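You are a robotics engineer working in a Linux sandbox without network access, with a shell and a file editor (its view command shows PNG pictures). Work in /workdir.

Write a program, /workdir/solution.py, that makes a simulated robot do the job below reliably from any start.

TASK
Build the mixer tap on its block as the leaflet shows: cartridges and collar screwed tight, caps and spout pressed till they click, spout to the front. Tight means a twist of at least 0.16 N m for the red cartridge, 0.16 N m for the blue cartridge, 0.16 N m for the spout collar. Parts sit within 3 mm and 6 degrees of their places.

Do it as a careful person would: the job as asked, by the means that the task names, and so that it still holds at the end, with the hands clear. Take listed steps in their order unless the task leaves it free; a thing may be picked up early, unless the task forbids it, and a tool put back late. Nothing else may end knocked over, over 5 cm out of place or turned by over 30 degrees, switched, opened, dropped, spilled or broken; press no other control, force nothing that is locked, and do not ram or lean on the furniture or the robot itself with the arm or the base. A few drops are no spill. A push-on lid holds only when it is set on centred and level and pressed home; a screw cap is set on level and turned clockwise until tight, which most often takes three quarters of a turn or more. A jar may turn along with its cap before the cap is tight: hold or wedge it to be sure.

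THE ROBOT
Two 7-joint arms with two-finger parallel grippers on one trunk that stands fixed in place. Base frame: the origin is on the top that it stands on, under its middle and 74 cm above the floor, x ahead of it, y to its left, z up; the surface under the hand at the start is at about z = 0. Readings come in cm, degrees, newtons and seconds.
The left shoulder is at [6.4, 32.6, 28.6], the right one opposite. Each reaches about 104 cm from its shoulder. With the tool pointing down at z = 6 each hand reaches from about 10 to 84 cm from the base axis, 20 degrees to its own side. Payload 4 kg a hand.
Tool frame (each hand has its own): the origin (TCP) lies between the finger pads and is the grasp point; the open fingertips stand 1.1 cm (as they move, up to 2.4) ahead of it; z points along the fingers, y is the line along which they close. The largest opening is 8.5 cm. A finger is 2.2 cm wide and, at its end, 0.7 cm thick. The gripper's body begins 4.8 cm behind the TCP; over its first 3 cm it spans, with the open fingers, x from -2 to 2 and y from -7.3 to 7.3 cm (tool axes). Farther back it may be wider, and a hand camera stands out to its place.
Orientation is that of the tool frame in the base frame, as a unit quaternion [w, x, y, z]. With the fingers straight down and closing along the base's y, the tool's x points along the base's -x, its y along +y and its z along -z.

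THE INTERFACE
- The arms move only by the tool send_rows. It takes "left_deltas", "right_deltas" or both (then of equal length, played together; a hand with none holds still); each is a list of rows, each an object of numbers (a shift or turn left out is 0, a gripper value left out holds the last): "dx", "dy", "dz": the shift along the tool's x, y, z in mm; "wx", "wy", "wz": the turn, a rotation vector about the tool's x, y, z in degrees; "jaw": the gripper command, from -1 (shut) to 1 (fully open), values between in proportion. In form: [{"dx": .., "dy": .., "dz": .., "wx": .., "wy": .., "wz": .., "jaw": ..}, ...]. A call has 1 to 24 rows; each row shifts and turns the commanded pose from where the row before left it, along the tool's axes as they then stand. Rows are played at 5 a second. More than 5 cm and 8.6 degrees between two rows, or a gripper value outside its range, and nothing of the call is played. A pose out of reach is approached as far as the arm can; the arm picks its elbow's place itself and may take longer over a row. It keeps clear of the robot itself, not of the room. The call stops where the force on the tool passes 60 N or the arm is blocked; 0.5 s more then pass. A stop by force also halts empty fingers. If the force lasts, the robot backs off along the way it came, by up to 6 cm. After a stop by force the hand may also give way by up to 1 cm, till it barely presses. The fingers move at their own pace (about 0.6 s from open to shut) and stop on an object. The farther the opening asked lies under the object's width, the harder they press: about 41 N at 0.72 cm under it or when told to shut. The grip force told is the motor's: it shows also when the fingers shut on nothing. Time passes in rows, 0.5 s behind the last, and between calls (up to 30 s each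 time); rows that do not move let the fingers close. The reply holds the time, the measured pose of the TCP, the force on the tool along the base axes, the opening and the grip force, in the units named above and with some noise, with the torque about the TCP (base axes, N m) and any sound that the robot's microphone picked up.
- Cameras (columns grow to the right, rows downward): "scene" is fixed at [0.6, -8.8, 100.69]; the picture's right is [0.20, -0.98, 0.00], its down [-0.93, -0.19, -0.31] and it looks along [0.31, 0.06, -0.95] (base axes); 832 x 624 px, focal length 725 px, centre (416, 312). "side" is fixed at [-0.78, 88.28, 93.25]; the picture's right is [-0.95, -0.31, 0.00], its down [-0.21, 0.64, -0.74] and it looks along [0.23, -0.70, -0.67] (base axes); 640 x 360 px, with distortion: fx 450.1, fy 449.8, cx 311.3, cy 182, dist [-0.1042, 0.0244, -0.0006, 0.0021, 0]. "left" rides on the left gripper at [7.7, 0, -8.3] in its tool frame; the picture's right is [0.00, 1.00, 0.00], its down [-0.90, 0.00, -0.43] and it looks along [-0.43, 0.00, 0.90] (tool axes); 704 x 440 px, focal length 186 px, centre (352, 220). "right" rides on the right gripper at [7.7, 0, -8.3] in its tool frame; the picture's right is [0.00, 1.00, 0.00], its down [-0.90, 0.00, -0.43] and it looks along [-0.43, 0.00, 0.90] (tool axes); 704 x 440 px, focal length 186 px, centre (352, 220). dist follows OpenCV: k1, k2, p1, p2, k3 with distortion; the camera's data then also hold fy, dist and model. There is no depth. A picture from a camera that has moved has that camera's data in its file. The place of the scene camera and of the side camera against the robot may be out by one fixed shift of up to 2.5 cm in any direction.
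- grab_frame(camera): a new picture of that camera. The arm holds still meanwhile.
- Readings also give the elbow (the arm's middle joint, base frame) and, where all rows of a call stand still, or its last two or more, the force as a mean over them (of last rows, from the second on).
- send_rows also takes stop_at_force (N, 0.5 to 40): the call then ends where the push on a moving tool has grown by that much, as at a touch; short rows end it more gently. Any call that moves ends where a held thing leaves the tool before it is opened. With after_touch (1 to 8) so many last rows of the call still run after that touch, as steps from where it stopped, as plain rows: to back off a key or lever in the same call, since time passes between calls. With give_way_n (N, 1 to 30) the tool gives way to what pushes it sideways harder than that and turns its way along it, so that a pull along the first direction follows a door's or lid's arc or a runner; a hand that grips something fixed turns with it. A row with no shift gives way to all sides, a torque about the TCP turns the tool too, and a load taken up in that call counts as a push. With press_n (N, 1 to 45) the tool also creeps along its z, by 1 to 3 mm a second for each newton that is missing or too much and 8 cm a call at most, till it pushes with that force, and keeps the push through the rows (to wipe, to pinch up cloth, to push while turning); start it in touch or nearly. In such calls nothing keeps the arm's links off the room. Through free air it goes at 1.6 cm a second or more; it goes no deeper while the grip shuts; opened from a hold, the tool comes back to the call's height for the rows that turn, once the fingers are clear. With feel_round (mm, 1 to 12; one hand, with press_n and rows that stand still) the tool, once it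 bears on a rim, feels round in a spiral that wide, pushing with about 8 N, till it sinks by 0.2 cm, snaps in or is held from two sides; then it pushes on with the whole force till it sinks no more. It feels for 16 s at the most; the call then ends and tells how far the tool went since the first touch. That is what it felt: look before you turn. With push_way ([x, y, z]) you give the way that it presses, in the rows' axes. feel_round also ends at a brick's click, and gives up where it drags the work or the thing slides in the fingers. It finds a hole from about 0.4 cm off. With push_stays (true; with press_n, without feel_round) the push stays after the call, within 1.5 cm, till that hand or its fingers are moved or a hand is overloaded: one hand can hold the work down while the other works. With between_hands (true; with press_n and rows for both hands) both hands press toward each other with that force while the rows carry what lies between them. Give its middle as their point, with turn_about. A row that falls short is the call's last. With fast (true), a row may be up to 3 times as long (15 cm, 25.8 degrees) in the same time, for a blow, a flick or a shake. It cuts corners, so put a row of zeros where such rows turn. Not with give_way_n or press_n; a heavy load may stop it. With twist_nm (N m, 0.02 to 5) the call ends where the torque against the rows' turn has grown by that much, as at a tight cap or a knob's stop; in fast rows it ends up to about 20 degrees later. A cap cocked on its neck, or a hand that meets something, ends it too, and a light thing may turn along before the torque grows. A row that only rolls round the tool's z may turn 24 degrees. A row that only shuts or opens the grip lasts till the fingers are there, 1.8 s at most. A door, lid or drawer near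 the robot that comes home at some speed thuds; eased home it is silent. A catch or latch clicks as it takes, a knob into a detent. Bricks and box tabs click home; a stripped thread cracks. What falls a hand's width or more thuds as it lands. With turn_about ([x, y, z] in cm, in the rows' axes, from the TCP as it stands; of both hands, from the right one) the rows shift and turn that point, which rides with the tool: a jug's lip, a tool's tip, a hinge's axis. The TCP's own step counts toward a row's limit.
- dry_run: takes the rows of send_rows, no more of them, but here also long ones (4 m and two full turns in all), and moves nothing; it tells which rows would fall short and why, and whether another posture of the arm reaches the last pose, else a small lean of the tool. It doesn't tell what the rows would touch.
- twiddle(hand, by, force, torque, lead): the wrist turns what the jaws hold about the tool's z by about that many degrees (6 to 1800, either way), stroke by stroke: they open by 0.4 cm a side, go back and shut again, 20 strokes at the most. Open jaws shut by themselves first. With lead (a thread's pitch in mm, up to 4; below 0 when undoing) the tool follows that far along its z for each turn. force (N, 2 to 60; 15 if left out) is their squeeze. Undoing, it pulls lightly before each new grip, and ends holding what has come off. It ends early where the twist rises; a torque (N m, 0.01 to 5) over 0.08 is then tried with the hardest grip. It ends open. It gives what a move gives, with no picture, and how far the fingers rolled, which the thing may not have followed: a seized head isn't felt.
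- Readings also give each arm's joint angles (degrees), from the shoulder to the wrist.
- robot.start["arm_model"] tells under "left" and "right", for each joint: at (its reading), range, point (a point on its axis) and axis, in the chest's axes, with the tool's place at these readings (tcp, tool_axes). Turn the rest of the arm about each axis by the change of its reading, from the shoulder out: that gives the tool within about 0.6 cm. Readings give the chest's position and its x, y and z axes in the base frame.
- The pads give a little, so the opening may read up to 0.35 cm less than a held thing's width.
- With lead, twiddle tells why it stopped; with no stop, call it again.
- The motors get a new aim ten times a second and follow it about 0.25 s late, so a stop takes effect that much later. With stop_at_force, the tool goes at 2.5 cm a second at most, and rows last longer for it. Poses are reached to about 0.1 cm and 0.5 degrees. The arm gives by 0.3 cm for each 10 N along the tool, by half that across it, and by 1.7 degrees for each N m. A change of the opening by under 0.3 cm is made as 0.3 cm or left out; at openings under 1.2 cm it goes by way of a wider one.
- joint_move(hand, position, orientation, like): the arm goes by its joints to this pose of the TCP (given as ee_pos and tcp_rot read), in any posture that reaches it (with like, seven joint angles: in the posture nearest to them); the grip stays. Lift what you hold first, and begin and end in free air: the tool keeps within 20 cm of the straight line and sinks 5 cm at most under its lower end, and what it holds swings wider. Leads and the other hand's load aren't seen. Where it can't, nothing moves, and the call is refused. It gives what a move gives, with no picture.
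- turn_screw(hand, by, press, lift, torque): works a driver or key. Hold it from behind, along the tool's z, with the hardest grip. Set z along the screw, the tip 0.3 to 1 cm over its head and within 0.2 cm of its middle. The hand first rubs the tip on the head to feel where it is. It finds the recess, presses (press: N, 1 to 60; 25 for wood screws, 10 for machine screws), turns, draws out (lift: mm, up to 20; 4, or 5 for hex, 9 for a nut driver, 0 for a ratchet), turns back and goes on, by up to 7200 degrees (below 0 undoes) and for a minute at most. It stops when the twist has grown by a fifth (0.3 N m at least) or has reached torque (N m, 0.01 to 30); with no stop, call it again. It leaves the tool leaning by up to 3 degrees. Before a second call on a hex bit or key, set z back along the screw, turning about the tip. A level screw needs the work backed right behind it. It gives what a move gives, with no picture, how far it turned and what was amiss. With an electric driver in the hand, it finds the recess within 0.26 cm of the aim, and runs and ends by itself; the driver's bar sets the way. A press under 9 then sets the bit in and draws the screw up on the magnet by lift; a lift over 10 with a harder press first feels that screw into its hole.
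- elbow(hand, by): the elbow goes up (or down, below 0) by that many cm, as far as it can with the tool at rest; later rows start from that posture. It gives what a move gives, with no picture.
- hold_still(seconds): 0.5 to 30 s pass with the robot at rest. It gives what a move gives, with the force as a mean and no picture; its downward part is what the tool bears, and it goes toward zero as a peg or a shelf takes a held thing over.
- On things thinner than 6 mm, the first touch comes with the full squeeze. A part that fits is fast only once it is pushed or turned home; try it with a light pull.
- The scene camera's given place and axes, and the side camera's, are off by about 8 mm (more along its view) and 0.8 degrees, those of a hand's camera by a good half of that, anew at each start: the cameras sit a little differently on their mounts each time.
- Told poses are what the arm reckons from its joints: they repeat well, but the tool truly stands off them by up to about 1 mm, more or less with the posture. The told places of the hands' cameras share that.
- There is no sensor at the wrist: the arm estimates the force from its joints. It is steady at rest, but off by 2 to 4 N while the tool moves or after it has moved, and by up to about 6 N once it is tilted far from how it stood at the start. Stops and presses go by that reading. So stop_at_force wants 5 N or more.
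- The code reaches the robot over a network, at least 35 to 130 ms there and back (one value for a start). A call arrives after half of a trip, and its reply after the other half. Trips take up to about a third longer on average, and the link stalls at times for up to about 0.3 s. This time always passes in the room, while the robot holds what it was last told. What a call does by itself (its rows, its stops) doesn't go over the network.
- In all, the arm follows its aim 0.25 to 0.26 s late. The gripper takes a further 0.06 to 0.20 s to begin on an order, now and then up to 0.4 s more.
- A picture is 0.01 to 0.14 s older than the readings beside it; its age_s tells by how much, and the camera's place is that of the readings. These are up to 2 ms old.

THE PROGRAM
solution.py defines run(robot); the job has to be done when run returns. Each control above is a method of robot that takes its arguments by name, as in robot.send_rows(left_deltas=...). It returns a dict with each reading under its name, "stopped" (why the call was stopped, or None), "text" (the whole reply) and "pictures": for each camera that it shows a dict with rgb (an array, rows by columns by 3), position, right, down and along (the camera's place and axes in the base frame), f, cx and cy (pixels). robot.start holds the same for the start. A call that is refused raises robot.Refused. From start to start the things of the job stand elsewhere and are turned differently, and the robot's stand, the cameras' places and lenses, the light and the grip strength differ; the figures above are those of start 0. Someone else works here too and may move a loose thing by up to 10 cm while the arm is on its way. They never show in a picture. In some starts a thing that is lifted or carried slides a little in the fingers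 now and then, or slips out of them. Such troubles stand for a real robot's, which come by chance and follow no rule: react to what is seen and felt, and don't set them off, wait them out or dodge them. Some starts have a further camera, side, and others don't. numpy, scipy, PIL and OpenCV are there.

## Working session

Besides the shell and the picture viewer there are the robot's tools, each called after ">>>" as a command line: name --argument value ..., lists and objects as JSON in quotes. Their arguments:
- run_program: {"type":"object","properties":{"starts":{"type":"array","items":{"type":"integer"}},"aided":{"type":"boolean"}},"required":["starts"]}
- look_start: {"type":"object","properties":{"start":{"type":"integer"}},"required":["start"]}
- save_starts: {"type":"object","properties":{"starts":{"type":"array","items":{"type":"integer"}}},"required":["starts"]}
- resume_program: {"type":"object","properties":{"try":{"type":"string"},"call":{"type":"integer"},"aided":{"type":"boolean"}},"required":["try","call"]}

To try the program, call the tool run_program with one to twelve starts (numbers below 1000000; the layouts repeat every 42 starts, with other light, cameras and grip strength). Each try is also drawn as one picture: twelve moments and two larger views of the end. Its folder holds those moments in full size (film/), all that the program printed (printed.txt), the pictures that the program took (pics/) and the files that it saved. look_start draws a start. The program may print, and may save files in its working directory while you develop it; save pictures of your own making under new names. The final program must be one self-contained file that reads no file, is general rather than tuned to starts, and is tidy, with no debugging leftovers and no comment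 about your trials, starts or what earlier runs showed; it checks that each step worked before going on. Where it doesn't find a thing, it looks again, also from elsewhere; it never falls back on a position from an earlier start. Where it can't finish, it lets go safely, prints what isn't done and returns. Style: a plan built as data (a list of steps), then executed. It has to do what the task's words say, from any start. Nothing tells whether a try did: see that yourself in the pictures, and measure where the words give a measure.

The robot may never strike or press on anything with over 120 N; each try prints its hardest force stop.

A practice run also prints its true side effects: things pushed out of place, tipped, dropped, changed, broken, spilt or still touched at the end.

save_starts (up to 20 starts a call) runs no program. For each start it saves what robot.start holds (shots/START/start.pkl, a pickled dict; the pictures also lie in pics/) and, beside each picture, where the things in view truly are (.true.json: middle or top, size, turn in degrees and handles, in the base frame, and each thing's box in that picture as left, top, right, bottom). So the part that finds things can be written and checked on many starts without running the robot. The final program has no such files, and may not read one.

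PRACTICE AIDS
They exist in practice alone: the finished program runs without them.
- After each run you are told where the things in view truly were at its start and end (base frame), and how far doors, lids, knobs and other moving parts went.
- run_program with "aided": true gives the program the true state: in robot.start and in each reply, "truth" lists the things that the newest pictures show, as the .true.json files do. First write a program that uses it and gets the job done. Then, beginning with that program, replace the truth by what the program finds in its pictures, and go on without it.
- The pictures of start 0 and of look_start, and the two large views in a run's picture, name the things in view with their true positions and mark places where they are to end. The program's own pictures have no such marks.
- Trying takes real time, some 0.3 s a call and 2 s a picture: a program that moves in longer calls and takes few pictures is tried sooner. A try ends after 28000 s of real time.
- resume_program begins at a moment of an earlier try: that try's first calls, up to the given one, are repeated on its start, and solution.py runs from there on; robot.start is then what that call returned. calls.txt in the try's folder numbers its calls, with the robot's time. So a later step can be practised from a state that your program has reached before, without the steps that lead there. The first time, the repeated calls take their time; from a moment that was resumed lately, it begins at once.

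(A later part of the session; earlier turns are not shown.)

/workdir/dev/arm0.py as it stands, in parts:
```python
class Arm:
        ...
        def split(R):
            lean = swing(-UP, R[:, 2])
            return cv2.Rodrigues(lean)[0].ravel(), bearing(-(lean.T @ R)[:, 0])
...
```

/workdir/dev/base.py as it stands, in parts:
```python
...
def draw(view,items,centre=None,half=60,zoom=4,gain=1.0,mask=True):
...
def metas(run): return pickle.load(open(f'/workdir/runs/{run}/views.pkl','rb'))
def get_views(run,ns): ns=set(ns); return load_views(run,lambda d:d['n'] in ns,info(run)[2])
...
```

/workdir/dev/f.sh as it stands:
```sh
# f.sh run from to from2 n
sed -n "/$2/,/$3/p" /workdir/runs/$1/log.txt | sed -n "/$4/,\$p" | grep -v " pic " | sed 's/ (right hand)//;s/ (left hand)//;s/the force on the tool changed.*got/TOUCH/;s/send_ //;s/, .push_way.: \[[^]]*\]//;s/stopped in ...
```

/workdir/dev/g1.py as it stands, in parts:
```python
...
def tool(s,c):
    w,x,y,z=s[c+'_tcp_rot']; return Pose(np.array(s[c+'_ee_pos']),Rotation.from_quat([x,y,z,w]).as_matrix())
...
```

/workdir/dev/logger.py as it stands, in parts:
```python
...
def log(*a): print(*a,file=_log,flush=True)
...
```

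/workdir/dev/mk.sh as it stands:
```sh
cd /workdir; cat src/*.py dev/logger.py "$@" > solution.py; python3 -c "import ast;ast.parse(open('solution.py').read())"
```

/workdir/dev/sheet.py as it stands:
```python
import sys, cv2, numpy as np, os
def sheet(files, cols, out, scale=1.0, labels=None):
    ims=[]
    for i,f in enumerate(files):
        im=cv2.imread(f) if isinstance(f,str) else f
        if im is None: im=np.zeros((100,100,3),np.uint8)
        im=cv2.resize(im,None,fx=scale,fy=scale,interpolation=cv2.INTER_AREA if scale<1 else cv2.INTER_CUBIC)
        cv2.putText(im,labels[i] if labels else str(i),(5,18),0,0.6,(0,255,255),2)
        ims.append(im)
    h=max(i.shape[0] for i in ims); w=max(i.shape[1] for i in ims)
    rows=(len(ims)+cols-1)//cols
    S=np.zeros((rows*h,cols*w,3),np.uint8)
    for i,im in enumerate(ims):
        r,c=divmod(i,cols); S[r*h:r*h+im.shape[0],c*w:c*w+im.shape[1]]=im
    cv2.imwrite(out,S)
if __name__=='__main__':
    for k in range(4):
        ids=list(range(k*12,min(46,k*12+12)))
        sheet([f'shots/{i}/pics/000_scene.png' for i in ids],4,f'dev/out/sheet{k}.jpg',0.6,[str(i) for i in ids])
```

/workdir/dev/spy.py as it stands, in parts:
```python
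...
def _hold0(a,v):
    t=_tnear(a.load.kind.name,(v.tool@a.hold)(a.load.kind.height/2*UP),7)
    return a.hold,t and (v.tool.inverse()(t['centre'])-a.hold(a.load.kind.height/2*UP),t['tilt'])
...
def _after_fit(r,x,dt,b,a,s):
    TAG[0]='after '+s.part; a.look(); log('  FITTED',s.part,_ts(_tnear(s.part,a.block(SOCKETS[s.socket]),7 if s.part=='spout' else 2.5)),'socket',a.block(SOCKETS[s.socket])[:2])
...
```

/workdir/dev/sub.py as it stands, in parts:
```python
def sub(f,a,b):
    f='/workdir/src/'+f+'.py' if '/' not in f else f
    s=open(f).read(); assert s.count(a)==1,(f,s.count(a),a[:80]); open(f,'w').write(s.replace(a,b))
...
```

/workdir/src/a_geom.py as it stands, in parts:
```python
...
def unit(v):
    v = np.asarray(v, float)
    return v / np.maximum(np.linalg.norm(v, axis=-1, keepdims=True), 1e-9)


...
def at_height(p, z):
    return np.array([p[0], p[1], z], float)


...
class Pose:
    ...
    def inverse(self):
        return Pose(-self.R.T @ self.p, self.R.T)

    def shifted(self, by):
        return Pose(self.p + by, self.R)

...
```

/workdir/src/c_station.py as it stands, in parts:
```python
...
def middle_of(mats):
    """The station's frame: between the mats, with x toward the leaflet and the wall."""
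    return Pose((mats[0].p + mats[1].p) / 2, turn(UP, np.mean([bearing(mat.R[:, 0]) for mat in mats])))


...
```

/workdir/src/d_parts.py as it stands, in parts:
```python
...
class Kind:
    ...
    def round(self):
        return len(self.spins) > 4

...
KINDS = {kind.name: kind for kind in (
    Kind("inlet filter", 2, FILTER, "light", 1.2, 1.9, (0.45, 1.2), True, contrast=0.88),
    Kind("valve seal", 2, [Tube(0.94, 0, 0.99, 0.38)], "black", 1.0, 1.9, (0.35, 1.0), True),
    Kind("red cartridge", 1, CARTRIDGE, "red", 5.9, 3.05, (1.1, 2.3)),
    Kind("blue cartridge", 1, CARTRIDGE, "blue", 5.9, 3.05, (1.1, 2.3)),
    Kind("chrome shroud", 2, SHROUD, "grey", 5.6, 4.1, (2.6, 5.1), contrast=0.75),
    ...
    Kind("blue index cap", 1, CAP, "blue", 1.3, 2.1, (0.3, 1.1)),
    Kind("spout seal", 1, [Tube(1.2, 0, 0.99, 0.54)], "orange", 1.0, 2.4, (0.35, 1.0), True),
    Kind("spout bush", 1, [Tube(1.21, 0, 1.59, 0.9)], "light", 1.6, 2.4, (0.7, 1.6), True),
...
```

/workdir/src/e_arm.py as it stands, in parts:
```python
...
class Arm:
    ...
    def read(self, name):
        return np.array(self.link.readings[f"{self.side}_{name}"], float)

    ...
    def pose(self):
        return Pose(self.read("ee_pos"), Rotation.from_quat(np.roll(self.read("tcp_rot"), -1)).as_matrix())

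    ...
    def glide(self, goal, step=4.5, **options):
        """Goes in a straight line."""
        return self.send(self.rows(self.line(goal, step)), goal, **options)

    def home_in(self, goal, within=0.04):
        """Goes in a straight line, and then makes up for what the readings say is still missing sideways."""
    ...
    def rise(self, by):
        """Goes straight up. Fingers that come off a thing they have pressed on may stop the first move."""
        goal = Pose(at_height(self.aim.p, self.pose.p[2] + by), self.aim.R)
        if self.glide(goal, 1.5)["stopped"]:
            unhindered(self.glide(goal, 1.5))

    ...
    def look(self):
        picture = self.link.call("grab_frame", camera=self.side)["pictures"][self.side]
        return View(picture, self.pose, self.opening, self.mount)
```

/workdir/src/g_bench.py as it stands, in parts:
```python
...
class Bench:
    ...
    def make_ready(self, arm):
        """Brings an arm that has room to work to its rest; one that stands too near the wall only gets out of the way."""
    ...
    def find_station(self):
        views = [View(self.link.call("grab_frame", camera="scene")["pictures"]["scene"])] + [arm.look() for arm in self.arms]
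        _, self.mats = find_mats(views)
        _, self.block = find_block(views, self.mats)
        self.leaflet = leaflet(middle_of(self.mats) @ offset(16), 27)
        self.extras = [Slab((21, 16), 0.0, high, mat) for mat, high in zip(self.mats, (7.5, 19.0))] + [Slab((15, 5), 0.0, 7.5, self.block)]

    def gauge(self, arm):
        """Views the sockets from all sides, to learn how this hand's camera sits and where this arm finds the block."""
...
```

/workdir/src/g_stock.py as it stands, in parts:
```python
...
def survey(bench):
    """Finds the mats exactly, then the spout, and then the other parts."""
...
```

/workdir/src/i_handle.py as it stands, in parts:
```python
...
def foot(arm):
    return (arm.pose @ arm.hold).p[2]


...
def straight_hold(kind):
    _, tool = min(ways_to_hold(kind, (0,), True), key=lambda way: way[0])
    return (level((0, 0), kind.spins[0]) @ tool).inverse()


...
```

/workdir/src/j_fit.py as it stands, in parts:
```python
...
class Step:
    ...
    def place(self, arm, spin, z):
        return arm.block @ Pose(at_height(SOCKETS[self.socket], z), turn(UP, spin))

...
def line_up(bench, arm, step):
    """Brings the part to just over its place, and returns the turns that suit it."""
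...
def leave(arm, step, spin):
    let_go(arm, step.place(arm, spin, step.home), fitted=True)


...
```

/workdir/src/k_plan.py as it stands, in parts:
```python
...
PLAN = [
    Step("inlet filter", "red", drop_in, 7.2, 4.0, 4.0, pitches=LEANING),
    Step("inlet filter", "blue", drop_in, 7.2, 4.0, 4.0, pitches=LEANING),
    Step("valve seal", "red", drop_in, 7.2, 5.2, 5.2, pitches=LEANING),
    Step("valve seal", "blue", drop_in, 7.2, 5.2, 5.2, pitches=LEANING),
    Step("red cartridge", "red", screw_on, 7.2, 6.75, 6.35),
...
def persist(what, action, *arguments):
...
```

```bash
cd /workdir && cat > dev/e15.py <<'E'
import re,glob,sys
for f in sorted(glob.glob('runs/02[3-9]*/log.txt')+glob.glob('runs/03*/log.txt')):
    L=open(f).read().split('\n'); step=''; out=[]
    for i,l in enumerate(L):
        if l.startswith('STEP'): step=' '.join(l.split()[1:4])
        if 'lined up' in l and ('seal' in step or 'filter' in step):
            s=[]
            for m in L[i-1:i+9]:
                g=re.search(r'\[([-\d.]+), ([-\d.]+), ([-\d.]+)\] F \[([-\d.]+), ([-\d.]+), ([-\d.]+)\].* o ([\d.]+) (\d+)',m)
                if g:
                    s.append(f"{float(g[3]):.1f}:{g[6]}")
                    if int(g[8])<3: break
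                    grip=g[8]
            fit=next((m for m in L[i:] if 'FITTED' in m or 'TROUBLE' in m or 'COAX' in m),'')
            out.append(step[6:10]+' g'+grip+' '+' '.join(s[:1]+s[1:][-2:])+(' BAD' if 'FITTED' not in fit else ''))
    if out: print(f[5:16],' | '.join(out))
E
python3 dev/e15.py | cut -c1-260; grep -h "true in hand" runs/02[3-9]*/log.txt | python3 -c "
import sys,re,numpy as np
A=[]
for l in sys.stdin:
    v=re.findall(r'-?\d+\.?\d*',l)
    if len(v)==4: A.append(list(map(float,v)))
A=np.array(A); print(len(A),A[:,:3].mean(0),A[:,:3].std(0)); print(A[(abs(A[:,:3]).max(1)>.16)|((A[:,3]>2)&(A[:,3]<178))])"
```

```text
023_start0/ filt g41 10.5:0.0 10.0:-0.4 10.0:-2.1 | filt g29 10.4:0.0 9.9:0.7 9.8:0.9 | seal g13 10.2:1.0 9.8:0.4 9.8:0.5 | seal g11 10.3:0.6 9.7:2.1 9.7:1.6 | seal g7 9.8:-0.8 9.3:-0.1 9.2:-0.2
023_start1/ filt g31 10.3:-0.9 9.7:-0.9 9.8:-1.1 | filt g22 10.4:0.5 9.7:0.5 9.7:0.6 | seal g9 10.4:0.0 9.9:1.3 9.9:1.4 | seal g8 10.3:0.2 9.7:0.0 9.7:0.1
023_start14 filt g23 10.5:1.2 9.9:1.8 9.9:1.8 | filt g20 10.5:1.4 9.9:1.0 9.9:1.1 | seal g9 10.3:1.3 9.7:1.2 9.7:0.9 | seal g7 10.3:1.1 9.9:2.2 9.9:2.3
023_start28 filt g23 10.4:2.1 9.8:1.8 9.8:1.8 | filt g27 10.5:1.6 9.9:1.1 9.9:1.1 | seal g9 10.4:1.6 9.9:3.6 9.9:1.3 | seal g9 10.4:1.4 9.9:1.6 9.9:1.8
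023_start5/ filt g42 10.4:1.2 9.7:0.5 9.7:0.2 | filt g42 10.4:-0.8 9.7:-0.8 9.7:-0.8 | seal g13 10.2:-1.0 9.7:-0.5 9.7:-0.5 | seal g13 10.3:2.1 9.8:1.9 9.7:2.0 | seal g10 9.7:0.5 9.1:1.8 9.1:1.9
023_start6/ filt g40 10.4:0.5 9.7:0.5 9.7:0.1 | filt g29 10.4:0.5 9.7:1.2 9.7:1.0 | seal g11 10.5:-0.5 9.9:0.4 9.9:0.6 | seal g10 10.4:-0.3 9.9:0.0 9.9:-0.1
024_start3/ filt g30 10.7:0.2 9.8:0.6 9.8:0.7 | filt g44 10.7:1.5 9.9:1.8 9.9:1.7 | seal g15 10.6:1.4 9.8:1.2 9.8:1.3 | seal g16 10.5:1.4 9.8:5.7 9.8:1.1 BAD
024_start40 filt g30 10.5:1.4 9.7:2.7 9.7:1.9 | filt g31 10.6:0.7 9.8:1.9 9.8:1.9 | seal g10 10.5:0.7 9.8:2.0 9.8:1.7 | seal g10 10.5:0.4 9.8:-0.6 9.8:-0.5 | seal g8 9.8:-2.2 9.1:-0.9 9.1:-0.8
025_start1/ filt g31 10.5:-0.1 9.8:1.1 9.8:0.9 | filt g22 10.5:-0.6 9.7:0.0 9.7:-0.1 | seal g9 10.4:0.1 9.7:0.6 9.7:0.6 | seal g8 10.6:0.1 10.0:-0.8 10.0:-1.2 | seal g7 9.8:1.0 9.1:2.6 9.0:1.3
025_start35 filt g42 10.6:2.0 9.7:1.2 9.7:1.1 | filt g43 10.5:2.3 9.8:1.5 9.8:1.5 | seal g12 10.4:1.5 9.7:1.1 9.7:1.2 | seal g12 10.4:1.2 9.7:1.4 9.7:1.4 | seal g7 9.8:0.6 9.1:-0.1 9.1:-0.2
025_start45 filt g32 10.8:1.0 10.0:1.8 10.0:1.3 | filt g32 10.7:1.0 9.9:1.0 9.9:0.6 | seal g9 10.4:0.9 9.7:0.9 9.7:0.4 | seal g11 10.4:0.2 9.8:3.1 9.8:1.0
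025_start6/ filt g40 10.5:-0.3 9.7:0.6 9.7:0.1 | filt g28 10.6:-1.9 9.8:1.3 9.8:1.1 | seal g11 10.4:1.3 9.7:-1.1 9.7:-0.1 | seal g13 10.6:-0.4 9.9:0.0 9.9:-0.1
025_start7/ filt g24 10.5:0.0 9.8:0.1 9.8:0.0 | filt g24 10.6:-0.2 9.7:-0.1 9.7:0.0 | seal g9 10.6:0.6 10.0:1.1 10.0:0.5 | seal g8 10.4:0.5 9.8:-0.2 9.8:-0.2 | seal g6 9.8:-1.3 9.1:-1.7 9.1:-1.7
025_start9/ filt g30 10.5:0.6 9.7:-1.0 9.7:-1.0 | filt g30 10.6:1.5 9.8:1.3 9.7:2.0 | seal g10 10.6:-0.3 10.0:0.5 10.0:0.5 | seal g10 10.5:1.1 9.8:1.8 9.8:1.6 BAD
030_start2/ filt g27 10.5:0.1 9.9:2.8 9.8:1.4 | filt g23 10.6:-1.3 10.1:-0.3 10.0:-0.2 BAD
030_start9/ filt g30 10.6:-0.4 10.0:1.8 10.0:-0.1 | filt g29 10.5:2.7 10.0:0.9 10.0:0.8 BAD
031_start2/ filt g27 10.5:0.0 9.9:2.3 9.9:0.4 | filt g27 10.5:-0.5 10.0:-0.2 10.0:-0.4 BAD | seal g10 10.6:-1.8 10.0:-0.2 10.0:-0.6 BAD | seal g9 10.7:0.4 10.0:-1.6 10.0:-1.7 BAD | seal g10 10.4:0.9 9.8:-0.8 9.8:-0.8 BAD | seal g10 10.4:-0.8 9.8:1.0 9.8:-1.0 B
031_start9/ filt g30 10.5:-1.1 10.1:-0.7 10.0:-0.8 | filt g30 10.5:2.2 10.0:2.0 10.0:1.9 BAD | seal g9 10.7:0.4 10.1:0.0 10.1:-0.2 BAD | seal g11 10.4:2.9 9.9:3.1 9.9:2.6 BAD | seal g10 9.8:1.9 9.3:2.8 9.3:2.3
152 [ 0.00269737 -0.00460526 -0.00967105] [0.04872007 0.03753738 0.18750234]
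[[-0.03 -0.02  0.17  0.  ]
 [-0.24 -0.    2.22  0.  ]]
```

```bash
cd /workdir && sh dev/f.sh 025_start9 "STEP valve seal blue" "TROUBLE" "take valve" 22; sh dev/f.sh 031_start9 "STEP valve seal red" "COAX" "in hand" 14; sh dev/f.sh 031_start2 "STEP spout seal" "in bore" "in hand" 14; grep -n "" runs/025_start9/calls.txt | sed -n 1,3p; sed -n 1,199p src/g_bench.py | grep -n "def " 
```

```text
take valve seal left [47.5 21.7  1.5] tilt 0 tool 0 hold [0.   0.   2.79] cost 0.0 | true [47.6, 21.7, 1.5] tilt 0 yaw -165.0 z [1.0, 2.0]
192 l joint  [47.5, 21.67, 11.82] F [0.0, -1.1, 0.5] o 1.5 0 
193 l  [47.44, 21.7, 7.27] F [0.8, 0.0, 1.9] o 1.43 0 
194 l  [47.44, 21.7, 7.29] F [1.0, 0.0, 1.9] o 3.16 0 
  sighted [0.01 0.03] 0.66
196 l {'saf': 7} [47.52, 21.64, 3.78] F [-0.3, -1.8, 1.3] o 3.16 0 
197 l  [47.52, 21.65, 3.81] F [0.0, -1.7, 1.9] o 1.8 10 
198 l  [47.51, 21.69, 8.3] F [-0.6, -1.8, 1.6] o 1.8 10 
199 l  [47.53, 21.7, 12.85] F [0.1, -0.9, 0.4] o 1.8 10 
200 l joint  [19.16, 8.1, 13.05] F [0.1, -1.1, 1.1] o 1.8 10 
  true in hand (array([ 0.13,  0.03, -0.06]), 1)
  in hand [-0.03  0.    0.  ] agree 0.44
202 l {'saf': 14} [19.2, 8.12, 10.46] F [0.1, -1.0, 1.1] o 1.8 10 
  lined up; spins 36
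203 l {'saf': 7} [19.2, 8.11, 9.83] F [-0.9, 0.1, 4.7] o 1.8 10 
204 l {'saf': 14} [19.2, 8.12, 9.82] F [-0.5, -0.9, 1.8] o 1.8 10 
205 l  [19.2, 8.12, 9.82] F [-0.5, -1.0, 1.6] o 2.72 0 
206 l  [19.2, 8.12, 9.81] F [-0.3, -1.6, 1.1] o 1.77 9 
207 l {'press_n': 8, 'feel_round': 2} [19.24, 8.2, 9.64] F [2.0, 1.5, 2.0] o 1.53 2  2: the held thing left the tool the left tool went since the first touch: [0.01, 0.08
TROUBLE in drop_in : the valve seal has slipped
STEP valve seal blue cpu 48
208 l  [19.18, 8.07, 9.64] F [0.8, -0.2, 1.2] o 2.72 0 

  true in hand (array([ 0.  , -0.01, -0.04]), 0)
  in hand [-0.1 -0.  -0. ] agree 0.34
192 r {'saf': 14} [35.36, 0.21, 10.7] F [-1.7, -2.2, 0.4] o 1.77 9 
193 r  [35.37, 0.24, 10.74] F [-1.8, -2.2, 0.4] o 1.77 9 
  lined up; spins 36
194 r {'saf': 7} [35.46, 0.2, 10.13] F [-0.3, -2.2, 3.4] o 1.77 9 
195 r {'saf': 14} [35.45, 0.19, 10.13] F [0.0, -2.0, 0.9] o 1.77 9 
196 r  [35.34, 0.25, 10.11] F [0.2, -1.9, 0.3] o 1.77 10 
197 r  [35.34, 0.25, 10.11] F [0.0, -1.7, 0.2] o 1.77 9 
198 r  [35.45, 0.2, 10.12] F [0.3, -1.3, 0.1] o 1.77 9 
199 r  [35.44, 0.2, 10.12] F [0.2, -1.5, 0.0] o 1.77 9 
200 r  [35.44, 0.2, 10.11] F [0.2, -1.3, -0.2] o 2.72 0 
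201 r  [35.4, 0.22, 10.14] F [0.2, -1.7, 0.2] o 1.77 9 
202 r  [35.4, 0.22, 10.13] F [0.5, -1.7, 0.0] o 2.69 0 

  true in hand (array([-0.01, -0.01,  0.02]), 0)
  in hand [-0.05  0.    0.  ] agree 0.39
1433 l {'saf': 14} [30.39, -19.87, 9.82] F [-1.5, -0.2, 0.2] o 2.12 8 
  lined up; spins 36
1434 l {'saf': 7} [30.42, -19.85, 9.3] F [-2.7, -0.5, 2.9] o 2.12 8 
1435 l {'saf': 14} [30.42, -19.86, 9.3] F [-2.4, -1.4, 2.0] o 2.12 8 
1436 l  [30.44, -19.86, 9.2] F [-2.9, -0.9, -0.4] o 3.2 0 
1437 l  [30.44, -19.86, 9.21] F [-2.9, -1.0, -0.4] o 1.89 0 
1438 l  [30.44, -19.86, 9.2] F [-2.8, -0.7, -0.5] o 1.89 0 
1439 l  [30.43, -19.86, 9.3] F [-3.2, -1.3, -0.8] o 3.2 0 
1440 l  [30.43, -19.85, 9.29] F [-3.3, -1.4, -0.9] o 3.2 0 
1441 l  [30.46, -19.85, 13.02] F [-0.8, -2.2, -1.9] o 3.2 0 
1442 l  [30.46, -19.83, 13.02] F [-0.8, -2.0, -2.0] o 1.47 0 
1443 l joint  [28.24, -14.27, 10.84] F [-2.1, -0.4, -0.1] o 1.47 0 

1:1 0.1 s grab_frame
2:2 0.2 s grab_frame
3:3 0.2 s grab_frame
12:    def __init__(self, robot):
21:    def loose(self):
25:    def surfaces(self):
29:    def top(self):
33:    def floor(self, place):
36:    def solids(self, arm=None, but=None):
45:    def crowd(self):
49:    def leeway(self):
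52:    def hand(self, arm):
56:    def by_distance(self, place):
61:    def go(self, arm, goal):
68:    def crossing(self, arm, start, angles, goal):
88:    def route(self, arm, goal):
103:    def travel(self, arm, goal):
114:    def resting_pose(self, arm, away=None):
118:    def rest(self, arm):
123:    def out_of_the_way(self, arm):
132:    def make_ready(self, arm):
143:    def vantages(self, arm, eye, target, pitches, roll):
159:    def look_from(self, arms, eye, target=None, pitches=(0, -15, 15, -30), roll=None):
169:    def find_station(self):
176:    def gauge(self, arm):
188:    def follow_block(self, arm):
```

```bash
cd /workdir && cat dev/base.py | head -50; cat dev/e13.py | head -30
```

```text
import sys; sys.tracebacklimit=-4 and 12
import os, sys, json, pickle, time, glob
os.environ['OPENBLAS_NUM_THREADS']='1'
sys.path.insert(0,'/workdir/dev')
for _f in sorted(glob.glob('/workdir/src/*.py')):
    exec(compile(open(_f).read(),_f,'exec'))
from sheet import sheet
np.set_printoptions(precision=2,suppress=True,linewidth=200)
def load_views(run,pick=lambda d:True,mounts={}):
    out=[]
    for d in pickle.load(open(f'/workdir/runs/{run}/views.pkl','rb')):
        if not pick(d): continue
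        d=dict(d); d['rgb']=cv2.imread(f"/workdir/data/{run}/{d['file']}")[...,::-1].copy()
        v=View(d,Pose(*d['tool']) if 'tool' in d else None,d.get('opening'),mounts.get(d['cam'])); v.meta={k:x for k,x in d.items() if k!='rgb'}; out.append(v)
    return out
def draw(view,items,centre=None,half=60,zoom=4,gain=1.0,mask=True):
    im=np.clip(view.rgb[...,::-1].astype('f')*gain,0,255).astype(np.uint8)
    if mask: im[...,1][(view.free==0)&(cv2.dilate(view.free,np.ones((3,3)))>0)]=160
    c=np.round(view.project(centre)).astype(int) if centre is not None else np.array(im.shape[1::-1])//2
    hw=(half,half) if np.isscalar(half) else half
    o=c-hw
    M=np.float32([[zoom,0,-(o[0]-.5)*zoom-.5],[0,zoom,-(o[1]-.5)*zoom-.5]])
    im=cv2.warpAffine(im,M,(int(2*hw[0]*zoom),int(2*hw[1]*zoom)),flags=cv2.INTER_CUBIC)
    for k,(pieces,pose,*rest) in enumerate(items):
        _,uv,_,_=outline(pieces,pose,view,0.2,*rest)
        for p in uv@M[:,:2].T+M[:,2]:
            cv2.circle(im,(int(p[0]*8),int(p[1]*8)),7,[(0,255,0),(255,0,255),(0,255,255)][k%3],-1,cv2.LINE_AA,3)
    return im
def tru(run): return json.load(open(f'/workdir/runs/{run}/truth.json'))
from scipy.spatial import cKDTree
def at(x,y=0,z=0): return Pose(np.array([x,y,z],float),np.eye(3))
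def vec_pose(v): return Pose(np.array(v[:3],float),cv2.Rodrigues(np.radians(np.array(v[3:6],float)))[0])
def icp(build,x0,reaches=(5,3,2,1.5,1.2),prior=None,quiet=False):
    """build(x) -> list of (pieces, pose, view); fits x to the edges"""
    x=np.array(x0,float)
    for reach in reaches:
        obs=[]
        for pieces,pose,v in build(x):
            _,uv,n,w=outline(pieces,pose,v,0.15); o,c=edge_offsets(v,uv,n,reach); k=c>0.3
            obs.append((uv[k]+o[k,None]*n[k],n[k],np.sqrt(c*w)[k]))
        def res(x):
            r=[]
            for (pieces,pose,v),(p,pn,w) in zip(build(x),obs):
                _,uv,n,ww=(a[0] for a in outlines(pieces,v,pose.p[None],pose.R[None],0.1))
                uv,n=uv[ww>0],n[ww>0]
                if not len(p): continue
                i=cKDTree(np.c_[uv,3*doubled(n)]).query(np.c_[p,3*doubled(pn)])[1]
                d=((p-uv[i])*n[i]).sum(1)*np.sign((n[i]*pn).sum(1)); r.append(d*w)
            if prior is not None: r.append((x-x0)/prior)
            return np.concatenate(r)
exec(open('/workdir/dev/ev.py').read())
from collections import defaultdict
S=defaultdict(list)
for run in sys.argv[1:] or R23:
    mats,block,_,_=info(run); D=[d for d in metas(run) if d['tag'].startswith('over')]
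    for v in get_views(run,[d['n'] for d in D]):
        k=KINDS[v.meta['tag'][5:]]; c=[t for t in v.meta['truth'] if t['name']==k.name and norm(t['centre']-v.tool.p)<7]
        if not c: continue
        t=c[0]; pose=Pose(t['centre']-k.height/2*UP,turn(UP,t['yaw'])); x,y,z=v.tool.R.T
        drops=np.arange(-2.5 if 'shr' in k.name else 0,min(k.height,3.5),.25); shifts=np.outer(np.arange(-1.2,1.21,.04),x)
        sc=scan(k.pieces,[v],pose.p-np.outer(drops,UP),np.tile(pose.R,(len(drops),1,1)),shifts,spacing=.15); k0=np.abs(drops).argmin()
        own=sc[k0,norm(shifts)<.26].max()
        name=min(SOCKETS,key=lambda s:norm((block(SOCKETS[s])-pose.p)[:2])); scr=placed(k.pieces,pose)+[p for u in v.meta['truth'] if u['name'] in KINDS and u is not t and norm(u['centre']-block.p)<17 for p in placed(KINDS[u['name']].pieces,tpose(u))]
        P=[PLATE,*BODY[2:],*LABELS]; f=refine(P,block,[v],(.2,.2,0,0,0,.3),scr+placed(BODY[1:2],block),spacing=.15); g=refine(P,block@level((1.5,1.5),3),[v],(.2,.2,0,0,0,.3),scr+placed(BODY[1:2],block),spacing=.15)
        S[k.name].append((own,sc.max()/own,agreement(P,f,[v],scr+placed(BODY[1:2],block)),agreement(P,g,[v],scr+placed(BODY[1:2],block)),norm(f.p-block.p)))
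for k in S: a=np.array(S[k]); print(short(k),len(a),'own',np.percentile(a[:,0],[0,50]),'ratio',np.sort(a[:,1])[-3:],'block',np.percentile(a[:,2],[0,50]),'wrong',a[:,3].max().round(2),'shift',a[:,4].max().round(2))
```

```bash
cd /workdir && sed -n 50,80p dev/base.py | cut -c1-220; cat dev/sheet.py | head; cat > dev/e16.py <<'E'
exec(open('/workdir/dev/base.py').read())
ims=[]
for run,tag in (('025_start35','over spout seal'),('025_start7','over spout seal'),('025_start9','over valve seal'),('025_start35','over inlet filter')):
    D=[d for d in metas(run) if d['tag']==tag][-1:]
    for v in get_views(run,[d['n'] for d in D]):
        k=KINDS[tag[5:]]; pose=v.tool@straight_hold(k)
        ims.append(draw(v,[(k.pieces,pose)],pose.p,(32,40),5,1.5))
cv2.imwrite('dev/out/a.png',np.hstack(ims))
E
python3 dev/e16.py
```

```text
            return np.concatenate(r)
        for it in range(2):
            r=res(x); J=np.stack([np.clip((res(x+e*0.02)-r)/0.02,-60,60) for e in np.eye(len(x))],1)
            w=1/(1+(r/(0.35*reach))**2)
            if prior is not None: w[-len(x):]=1
            x=x-np.linalg.solve((J.T*w)@J+1e-3*np.eye(len(x)),(J.T*w)@r)
        if not quiet: print(reach,'rms',np.sqrt(np.mean(np.minimum(r,2)**2)).round(3),'med',np.median(abs(r)).round(3),len(r))
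    return x
def survey(run,pick=lambda d:d['tag'].startswith(('low','high'))):
    I=pickle.load(open(f'/workdir/runs/{run}/info.pkl','rb'))
    V=load_views(run,pick,{c:Pose(*I[c][:2]) for c in ('left','right') if c in I})
    return V,[Pose(*m) for m in I['mats']],Pose(*I['right'][2:])
RUNS=['011_start0','011_start5']+[f'012_start{i}' for i in (1,6,8,11,14,19,28)]
def run_mounts(run):
    V=load_views(run,lambda d:d['tag']=='calib'); T=[t for t in tru(run) if t['name']=='mixer body'][0]; M={}
    f=f'/workdir/runs/{run}/mounts.pkl'
    if os.path.exists(f): return {c:Pose(*m) for c,m in pickle.load(open(f,'rb')).items()}
    for c in ('left','right'):
        W=[v for v in V if v.meta['cam']==c]
        if W: M[c]=calibrate(W,level(T['centre'],T['yaw']))[0]
    pickle.dump({c:(m.p,m.R) for c,m in M.items()},open(f,'wb')); return M
def tpose(t): return Pose(np.array([*t['centre'][:2],t['foot_top_z'][0]]),turn(UP,t['yaw']))
def info(run):
    I=pickle.load(open(f'/workdir/runs/{run}/info.pkl','rb'))
    return [Pose(*m) for m in I['mats']],Pose(*I['block']),{c:Pose(*m) for c,m in I['mounts'].items()},Pose(*I['spout'])
def metas(run): return pickle.load(open(f'/workdir/runs/{run}/views.pkl','rb'))
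def get_views(run,ns): ns=set(ns); return load_views(run,lambda d:d['n'] in ns,info(run)[2])
def groups(run,word):
    G=[]; last=None
    for d in metas(run):
        if d['tag'].startswith(word):
import sys, cv2, numpy as np, os
def sheet(files, cols, out, scale=1.0, labels=None):
    ims=[]
    for i,f in enumerate(files):
        im=cv2.imread(f) if isinstance(f,str) else f
        if im is None: im=np.zeros((100,100,3),np.uint8)
        im=cv2.resize(im,None,fx=scale,fy=scale,interpolation=cv2.INTER_AREA if scale<1 else cv2.INTER_CUBIC)
        cv2.putText(im,labels[i] if labels else str(i),(5,18),0,0.6,(0,255,255),2)
        ims.append(im)
    h=max(i.shape[0] for i in ims); w=max(i.shape[1] for i in ims)
```

View /workdir/dev/out/a.png

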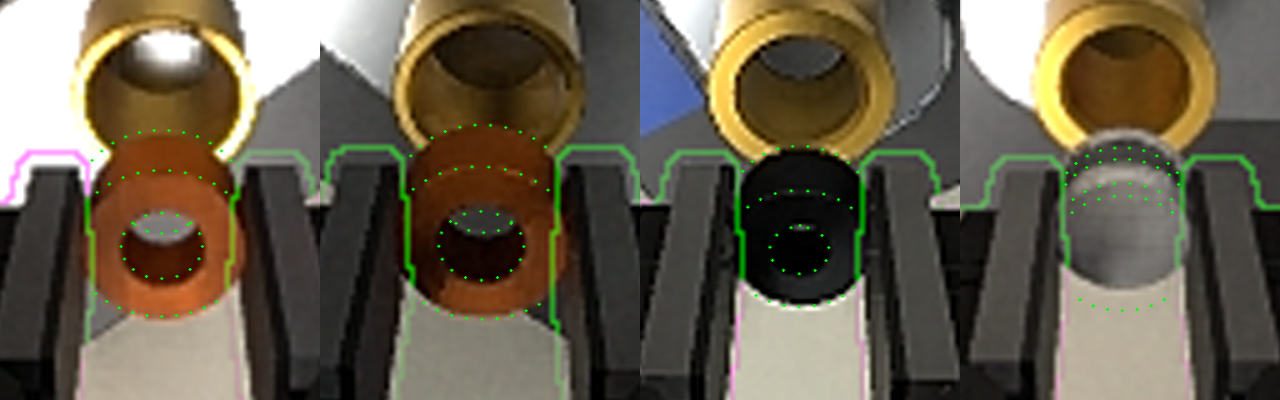

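```bash
cd /workdir && cat dev/sub.py && python3 - <<'E'
exec(open('dev/sub.py').read())
sub('d_parts','''"black", 1.0, 1.9, (0.35, 1.0)''','''"black", 1.0, 1.9, (0.43, 1.0)''')
sub('d_parts','''"orange", 1.0, 2.4, (0.35, 1.0)''','''"orange", 1.0, 2.4, (0.43, 1.0)''')
sub('d_parts','''1.2, 1.9, (0.45, 1.2)''','''1.2, 1.9, (0.5, 1.2)''')
E
cat > dev/exp.py <<'E'

def probe(arm, step, spin, aside):
    out=[]
    for z in step.enter+np.array([0.45,0.25,0.1,0,-0.1,-0.2,-0.3]):
        goal = (step.place(arm, spin, z) @ arm.hold.inverse()).shifted(aside)
        arm.glide(Pose(at_height(arm.aim.p + 0.5 * (goal.p - arm.pose.p), goal.p[2]), goal.R))
        R=goal.R
        out.append([foot(arm)-step.enter,*((arm.pose.p-goal.p)@R)[:2],arm.read("contact_force")[2],*(arm.read('torque')@R)[:2]])
        if len(out)>3 and out[-1][3]>max(o[3] for o in out[1:3])+1.8: break
    return np.array(out)
def _run(robot):
    b=Bench(robot); b.find_station()
    for a in sorted(b.arms,key=lambda arm: middle_of(b.mats).inverse()(arm.shoulder)[0]): b.make_ready(a)
    for a in b.working: b.gauge(a)
    survey(b)
    global check_hold
    ch=check_hold
    def check_hold(arm,view):
        h=arm.hold; ch(arm,view); arm.hold=h
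    for k in (0,1,2,3,12):
        step=PLAN[k]; log('STEP',step.part,step.socket)
        arm=persist('f',fetch,b,step); spin=line_up(b,arm,step)[0]; x,y,_=arm.aim.R.T; x=unit(at_height(x,0))
        for e in ((0,0),(.1,0),(-.1,0),(0,.1),(0,-.1),(.22,0),(.35,0),(-.22,0),(0,.22),(0,-.22),(0,0)):
            aside=e[0]*x+e[1]*y
            arm.rise(0.7)
            arm.home_in((step.place(arm, spin, step.enter+0.8) @ arm.hold.inverse()).shifted(aside))
            o=probe(arm,step,spin,aside); t=''
            if max(map(abs,e))>.2 or not any(e):
                v=arm.look(); t=_hold0(arm,v)[1]
            log('P',e,'z',round(o[-1,0],2),'miss',abs(o[2:,1:3]).max(0),'F',(o[:,3]-o[2,3]).round(1),'Txy',(o[-1,4:]-o[2,4:]).round(3),t)
        leave(arm,step,spin); _after_fit(0,0,0,b,arm,step)
E
sh dev/mk.sh dev/spy.py dev/exp.py
```

```text
def sub(f,a,b):
    f='/workdir/src/'+f+'.py' if '/' not in f else f
    s=open(f).read(); assert s.count(a)==1,(f,s.count(a),a[:80]); open(f,'w').write(s.replace(a,b))
def redef(f,name,text):
    """replaces a top-level def/class (or a method, if text is indented)"""
    import re
    f='/workdir/src/'+f+'.py'; s=open(f).read(); ind=re.match(r' *',text).group() if text else ''
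    m=re.search(rf'^{ind}(def|class) {name}\b.*?\n(?=\n*(?:{"|".join(" "*k+chr(92)+"S" for k in range(0,len(ind)+1,4))}|\Z))',s,re.S|re.M); assert m,name
    s=s[:m.start()]+(text.rstrip('\n')+'\n' if text else '')+(s[m.end():] if text else s[m.end():].lstrip('\n')); open(f,'w').write(s)
```

>>> run_program --starts '[9]' --aided true

```text
start 9: the program ran to its end; ended at 815 s after 815 calls; force stops 0; side effects: none; picture: runs/032_start9/film.png
truly, at the start (base frame, cm): mixer body middle [27.3, 4.3, 3.6], turned 154.0 degrees; inlet filter middle [31.8, 37.9, 1.6], turned 174.0 degrees; valve seal middle [47.6, 21.7, 1.5], turned -165.0 degrees; chrome shroud middle [17.7, 36.4, 2.0], turned -86.0 degrees; cross handle middle [41.1, 25.7, 1.9], turned -91.0 degrees; inlet filter middle [51.1, -31.5, 0.6], turned 93.0 degrees; valve seal middle [42.1, -27.8, 1.5], turned 123.0 degrees; chrome shroud middle [20.7, -39.3, 2.1], turned -1.0 degrees; cross handle middle [23.4, -17.4, 1.9], turned -165.0 degrees; spout seal middle [34.2, 19.7, 0.5], turned -170.0 degrees; spout bush middle [43.1, 35.9, 1.8], turned -6.0 degrees; red cartridge middle [33.1, 25.0, 4.0], turned 89.0 degrees; red index cap middle [27.7, 33.8, 1.7], turned -106.0 degrees; blue cartridge middle [30.9, -20.3, 4.0], turned 86.0 degrees; blue index cap middle [22.7, -30.8, 1.7], turned 86.0 degrees; spout collar middle [47.8, 34.7, 2.0], turned 89.0 degrees
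truly, at the end (base frame, cm): mixer body middle [27.3, 4.3, 3.6], turned 154.0 degrees; inlet filter middle [19.2, 8.1, 4.6], turned 106.0 degrees; valve seal middle [19.1, 8.2, 7.2], turned 149.0 degrees; chrome shroud middle [17.7, 36.4, 2.0], turned -86.0 degrees; cross handle middle [41.1, 25.7, 1.9], turned -91.0 degrees; inlet filter middle [35.4, 0.4, 4.6], turned 134.0 degrees; valve seal middle [35.4, 0.5, 5.7], turned -126.0 degrees; chrome shroud middle [20.7, -39.3, 2.1], turned -1.0 degrees; cross handle middle [23.4, -17.4, 1.9], turned -165.0 degrees; spout seal middle [27.3, 4.2, 6.6], turned 170.0 degrees; spout bush middle [43.1, 35.9, 1.8], turned -6.0 degrees; red cartridge middle [33.1, 25.0, 4.0], turned 89.0 degrees; red index cap middle [27.7, 33.8, 1.7], turned -106.0 degrees; blue cartridge middle [30.9, -20.3, 4.0], turned 86.0 degrees; blue index cap middle [22.7, -30.8, 1.7], turned 86.0 degrees; spout collar middle [47.8, 34.7, 2.0], turned 89.0 degrees
```

```bash
cd /workdir && grep "^P\|^STEP\|^take\|FITTED" runs/032_start9/log.txt | sed 's/array//;s/  */ /g;s/\[ /[/g;s/| true.*//' | cut -c1-170
```

```text
STEP inlet filter red
take inlet filter right [51.13 -31.51 0.58] tilt 0 tool 0 hold [0. 0. 2.94] cost 0.3 
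P (0, 0) z -0.39 miss [0.06 0.02] F [-0.4 0. 0. 0.3 0.5 0.5 0.3] Txy [-0.02 -0.22] (([0.02, 0.02, -0.09]), 0)
P (0.1, 0) z -0.25 miss [0.03 0.06] F [-1.1 -0.5 0. -0.2 0.2 0. 1.9] Txy [-0.24 0.08] 
P (-0.1, 0) z -0.24 miss [0.07 0.07] F [-0.3 0.2 0. 0. 0.1 0.2 1.7] Txy [-0.06 0.01] 
P (0, 0.1) z -0.22 miss [0.06 0.1 ] F [-0.6 -0.5 0. 0.3 0.5 0.5 3. ] Txy [0.01 -0.09] 
P (0, -0.1) z -0.26 miss [0.03 0.04] F [-0.7 -0.3 0. -0.7 -0.3 1. 1.8] Txy [0.04 0.07] 
P (0.22, 0) z -0.15 miss [0.04 0.02] F [0.2 -0.5 0. -0.5 0.9 1.9] Txy [-0.31 0.05] (([0.03, 0.04, -0.05]), 0)
P (0.35, 0) z -0.04 miss [0.02 0.02] F [1. 0.4 0. -0.4 2.1 4. ] Txy [0.15 -0.04] (([0.04, 0.05, -0.04]), 1)
P (-0.22, 0) z -0.17 miss [0.05 0.04] F [1.1 0.7 0. 0. 0.2 1.4 2.6] Txy [-0.24 0.21] (([-0. , 0.04, -0.07]), 0)
P (0, 0.22) z -0.19 miss [0.05 0.02] F [-0.8 -0.5 0. 0.1 0.7 2. ] Txy [0.13 0.04] (([-0.03, -0.07, -0.09]), 0)
P (0, -0.22) z -0.16 miss [0.05 0.09] F [0.6 0.2 0. -0.7 -0.3 1.3 3.2] Txy [-0.18 0.01] (([0.05, -0.04, 0.04]), 0)
P (0, 0) z -0.26 miss [0.02 0.01] F [-1.2 0.1 0. 0.1 0.8 0.4 0.7] Txy [0.01 0.12] (([0.03, 0.02, -0.06]), 0)
 FITTED inlet filter [35.4, 0.4, 4.6] tilt 0 yaw 134.0 z [4.0, 5.2] socket [35.37 0.38]
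STEP inlet filter blue
take inlet filter left [31.81 37.93 1.58] tilt 0 tool 0 hold [0. 0. 2.94] cost 0.1 
P (0, 0) z -0.31 miss [0.04 0.05] F [-1. -0.2 0. 0.4 -0.3 -0.3 -0.8] Txy [-0.09 -0.13] (([0.01, 0.03, -0.01]), 0)
P (0.1, 0) z -0.23 miss [0.04 0.06] F [1.8 1. 0. 0.2 -0.3 0.8 3.2] Txy [0.2 -0.07] 
P (-0.1, 0) z -0.37 miss [0.04 0.07] F [-0.6 -0.7 0. -0.3 -0.1 0.7 0.6] Txy [0.19 -0.17] 
P (0, 0.1) z -0.25 miss [0.03 0.04] F [0. 0. 0. 0.2 0.3 0. 1.7] Txy [0.07 -0.03] 
P (0, -0.1) z -0.34 miss [0.02 0.02] F [-1.3 -1. 0. -0.6 -0.1 -0.4 -1.1] Txy [0.07 0.1 ] 
P (0.22, 0) z -0.18 miss [0.03 0.01] F [0.8 0.5 0. -0.4 -0.3 2. 2.4] Txy [-0.06 -0.1 ] (([-0.03, 0.04, -0.08]), 0)
P (0.35, 0) z -0.05 miss [0.03 0.03] F [1.2 1. 0. 0.5 2.7 5.6] Txy [0.11 -0.18] (([0.04, 0.03, -0.05]), 0)
P (-0.22, 0) z -0.18 miss [0.07 0.06] F [-0.4 -0.1 0. -0.2 -0.7 0.6 3.5] Txy [-0.05 -0.07] (([0.02, 0.02, 0.02]), 0)
P (0, 0.22) z -0.16 miss [0.06 0.02] F [0.3 1.2 0. 0.4 0.3 2.8 3.3] Txy [-0.14 -0.06] (([0.09, 0.02, -0.06]), 0)
P (0, -0.22) z -0.16 miss [0.07 0.03] F [0.1 0. 0. -0.2 0.7 2.6] Txy [0.03 0.09] (([0.06, 0.09, -0.06]), 0)
P (0, 0) z -0.29 miss [0.04 0.05] F [-0.1 0.1 0. 0. -0.3 -0.9 -0.8] Txy [-0.18 -0.18] (([0.05, 0.06, -0.09]), 0)
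 FITTED inlet filter [19.2, 8.1, 4.6] tilt 0 yaw 106.0 z [4.0, 5.2] socket [19.16 8.18]
STEP valve seal red
take valve seal right [42.11 -27.89 1.5 ] tilt 0 tool 10 hold [-0.23 -0. 2.86] cost 1.3 
take valve seal left [41.95 14.16 0.5 ] tilt 0 tool 0 hold [0. 0. 2.87] cost 0.0 
P (0, 0) z -0.36 miss [0.02 0.01] F [-0.1 0. 0. -0.3 0.2 0. -0.4] Txy [0.06 -0.14] (([0.04, 0. , 0.04]), 1)
P (0.1, 0) z -0.32 miss [0.06 0.07] F [0.1 0.3 0. 0. 0.5 0.1 0. ] Txy [0.08 0.13] 
P (-0.1, 0) z -0.14 miss [0.03 0.02] F [0.3 -0.2 0. 0.1 0.5 2.1] Txy [0.06 -0.1 ] 
P (0, 0.1) z -0.28 miss [0.03 0.12] F [-0.7 -0.4 0. 0.1 0.8 0.2 0.4] Txy [-0.05 -0.04] 
P (0, -0.1) z -0.27 miss [0.06 0.04] F [-0.7 -0.9 0. -0.5 -0.5 -0.3 -1.1] Txy [-0.16 0.04] 
P (0.22, 0) z -0.02 miss [0.03 0.01] F [1.1 0.6 0. 0.9 2.5] Txy [0.09 0.1 ] (([0.02, 0.08, -0.02]), 1)
P (0.35, 0) z -0.03 miss [0.04 0.04] F [-0.4 0.2 0. -0.5 1.1 4.1] Txy [0.06 -0.11] (([0.05, 0.05, -0.03]), 2)
P (-0.22, 0) z -0.1 miss [0.05 0.03] F [0.4 0.7 0. 0.6 2.1 3.8] Txy [-0.09 -0.04] (([0.06, 0.02, 0. ]), 1)
P (0, 0.22) z -0.08 miss [0.06 0.04] F [-0.2 0.2 0. 0.4 1.3 2.7] Txy [0.06 -0.04] (([0.05, 0.1 , 0.02]), 1)
P (0, -0.22) z -0.13 miss [0.05 0.05] F [0.6 -0.4 0. -0.2 -0.1 1.5 4.3] Txy [-0.05 -0.09] (([0.01, 0.07, -0.03]), 0)
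P (0, 0) z -0.28 miss [0.06 0.07] F [0.4 0.6 0. 0.5 0.3 0.4 0.5] Txy [0.19 -0.16] (([0.05, 0.08, -0.08]), 0)
 FITTED valve seal [35.4, 0.5, 5.7] tilt 0 yaw -126.0 z [5.2, 6.2] socket [35.4 0.44]
STEP valve seal blue
take valve seal left [47.53 21.7 1.5 ] tilt 0 tool 0 hold [0. 0. 2.87] cost 0.0 
P (0, 0) z -0.32 miss [0.06 0.06] F [-0.7 -0.1 0. -0.2 0. 0.1 0. ] Txy [-0.13 -0.14] (([0.07, 0.01, -0.02]), 1)
P (0.1, 0) z -0.17 miss [0.05 0.05] F [-1.6 -1.6 0. -0.8 1.3 0.2 1.8] Txy [-0.09 -0. ] 
P (-0.1, 0) z -0.33 miss [0.04 0.04] F [-0.4 0. 0. -0.1 -0.3 0.4 0.2] Txy [-0.04 0.24] 
P (0, 0.1) z -0.22 miss [0.04 0.03] F [1. 0.9 0. -0.5 0.1 0.3 2.7] Txy [0.21 -0.04] 
P (0, -0.1) z -0.22 miss [0.03 0.01] F [0.9 0.6 0. 0.7 0.1 2.4 3. ] Txy [0.03 0.02] 
P (0.22, 0) z -0.11 miss [0.03 0.03] F [-1.1 0.1 0. 0.2 1.9 3.2] Txy [0.13 0.06] (([0.06, 0.08, -0.01]), 6)
P (0.35, 0) z -0.17 miss [0.1 0.01] F [-0.3 -0.4 0. -0.6 -0.3 1.8 3. ] Txy [-0.07 0.07] (([0.07, 0.07, -0.07]), 11)
P (-0.22, 0) z -0.3 miss [0.02 0.01] F [0. -0.2 0. 0.5 0.8 0.2 0.2] Txy [0.01 -0.03] (([0.08, 0. , -0.1 ]), 11)
P (0, 0.22) z -0.11 miss [0.03 0.01] F [-0.8 -0.1 0. 0.6 0.7 3.4] Txy [-0. 0.04] (([0.13, 0.1 , -0.01]), 12)
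P (0, -0.22) z -0.14 miss [0.02 0.03] F [-0.6 -0.6 0. -0.3 -0.5 1.4 3.5] Txy [0.21 0.07] (([0.11, 0. , -0.14]), 10)
P (0, 0) z -0.31 miss [0.03 0.02] F [0.2 0.4 0. 0.2 -0.3 0.6 1.2] Txy [-0.03 0.01] (([0.08, 0.05, -0.11]), 10)
 FITTED valve seal [19.1, 8.2, 7.2] tilt 24 yaw 148.0 z [6.2, 8.1] socket [19.17 8.19]
STEP spout seal spout
take spout seal left [34.16 19.72 0.5 ] tilt 0 tool 0 hold [0. 0. 2.85] cost 0.2 
P (0, 0) z -0.27 miss [0.01 0.03] F [0.7 0.2 0. 1.1 0.7 0.5 0.5] Txy [0.01 -0.06] (([0.04, 0. , 0.03]), 0)
P (0.1, 0) z -0.35 miss [0.02 0.07] F [0. 0.7 0. 1. 1. 0.3 0.6] Txy [0.09 -0.13] 
P (-0.1, 0) z -0.09 miss [0.02 0.03] F [-0.2 -0.3 0. -0.3 0.6 1.9] Txy [-0.04 0.03] 
P (0, 0.1) z -0.33 miss [0.05 0.02] F [0.1 -0.1 0. 0.2 0.1 0.4 1.1] Txy [0.29 -0.12] 
P (0, -0.1) z -0.14 miss [0.01 0.09] F [0.7 0.5 0. -0.2 1.5 3.3] Txy [0.06 -0.16] 
P (0.22, 0) z -0.08 miss [0.07 0.07] F [-0.7 -0.1 0. 0. 2.5] Txy [0.01 -0.1 ] (([0.09, -0.02, 0.02]), 1)
P (0.35, 0) z -0.06 miss [0.02 0.02] F [-0.8 -0.9 0. 0.8 3.3] Txy [-0.04 0.07] (([0.08, -0.07, -0.06]), 2)
P (-0.22, 0) z -0.15 miss [0.09 0.04] F [-1.3 0. 0. 0. 1. 3.2] Txy [-0.11 0.09] (([0.04, -0.04, -0.05]), 6)
P (0, 0.22) z -0.21 miss [0.08 0.06] F [-0.4 -1.3 0. -1.1 -0.9 -0.4 1.1] Txy [-0.24 0.14] (([-0.04, -0.04, -0.01]), 6)
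P (0, -0.22) z -0.14 miss [0.04 0.06] F [-1.1 0.1 0. -0.8 1.8 3.7] Txy [0.11 -0.07] (([0.02, -0.02, -0.14]), 6)
P (0, 0) z -0.3 miss [0.02 0.03] F [1.8 1.6 0. 0.8 1.8 2.1 4.6] Txy [-0.1 0.13] (([0.04, 0.01, -0.1 ]), 7)
 FITTED spout seal [27.3, 4.2, 6.6] tilt 18 yaw 170.0 z [5.6, 7.6] socket [27.3 4.33]
```

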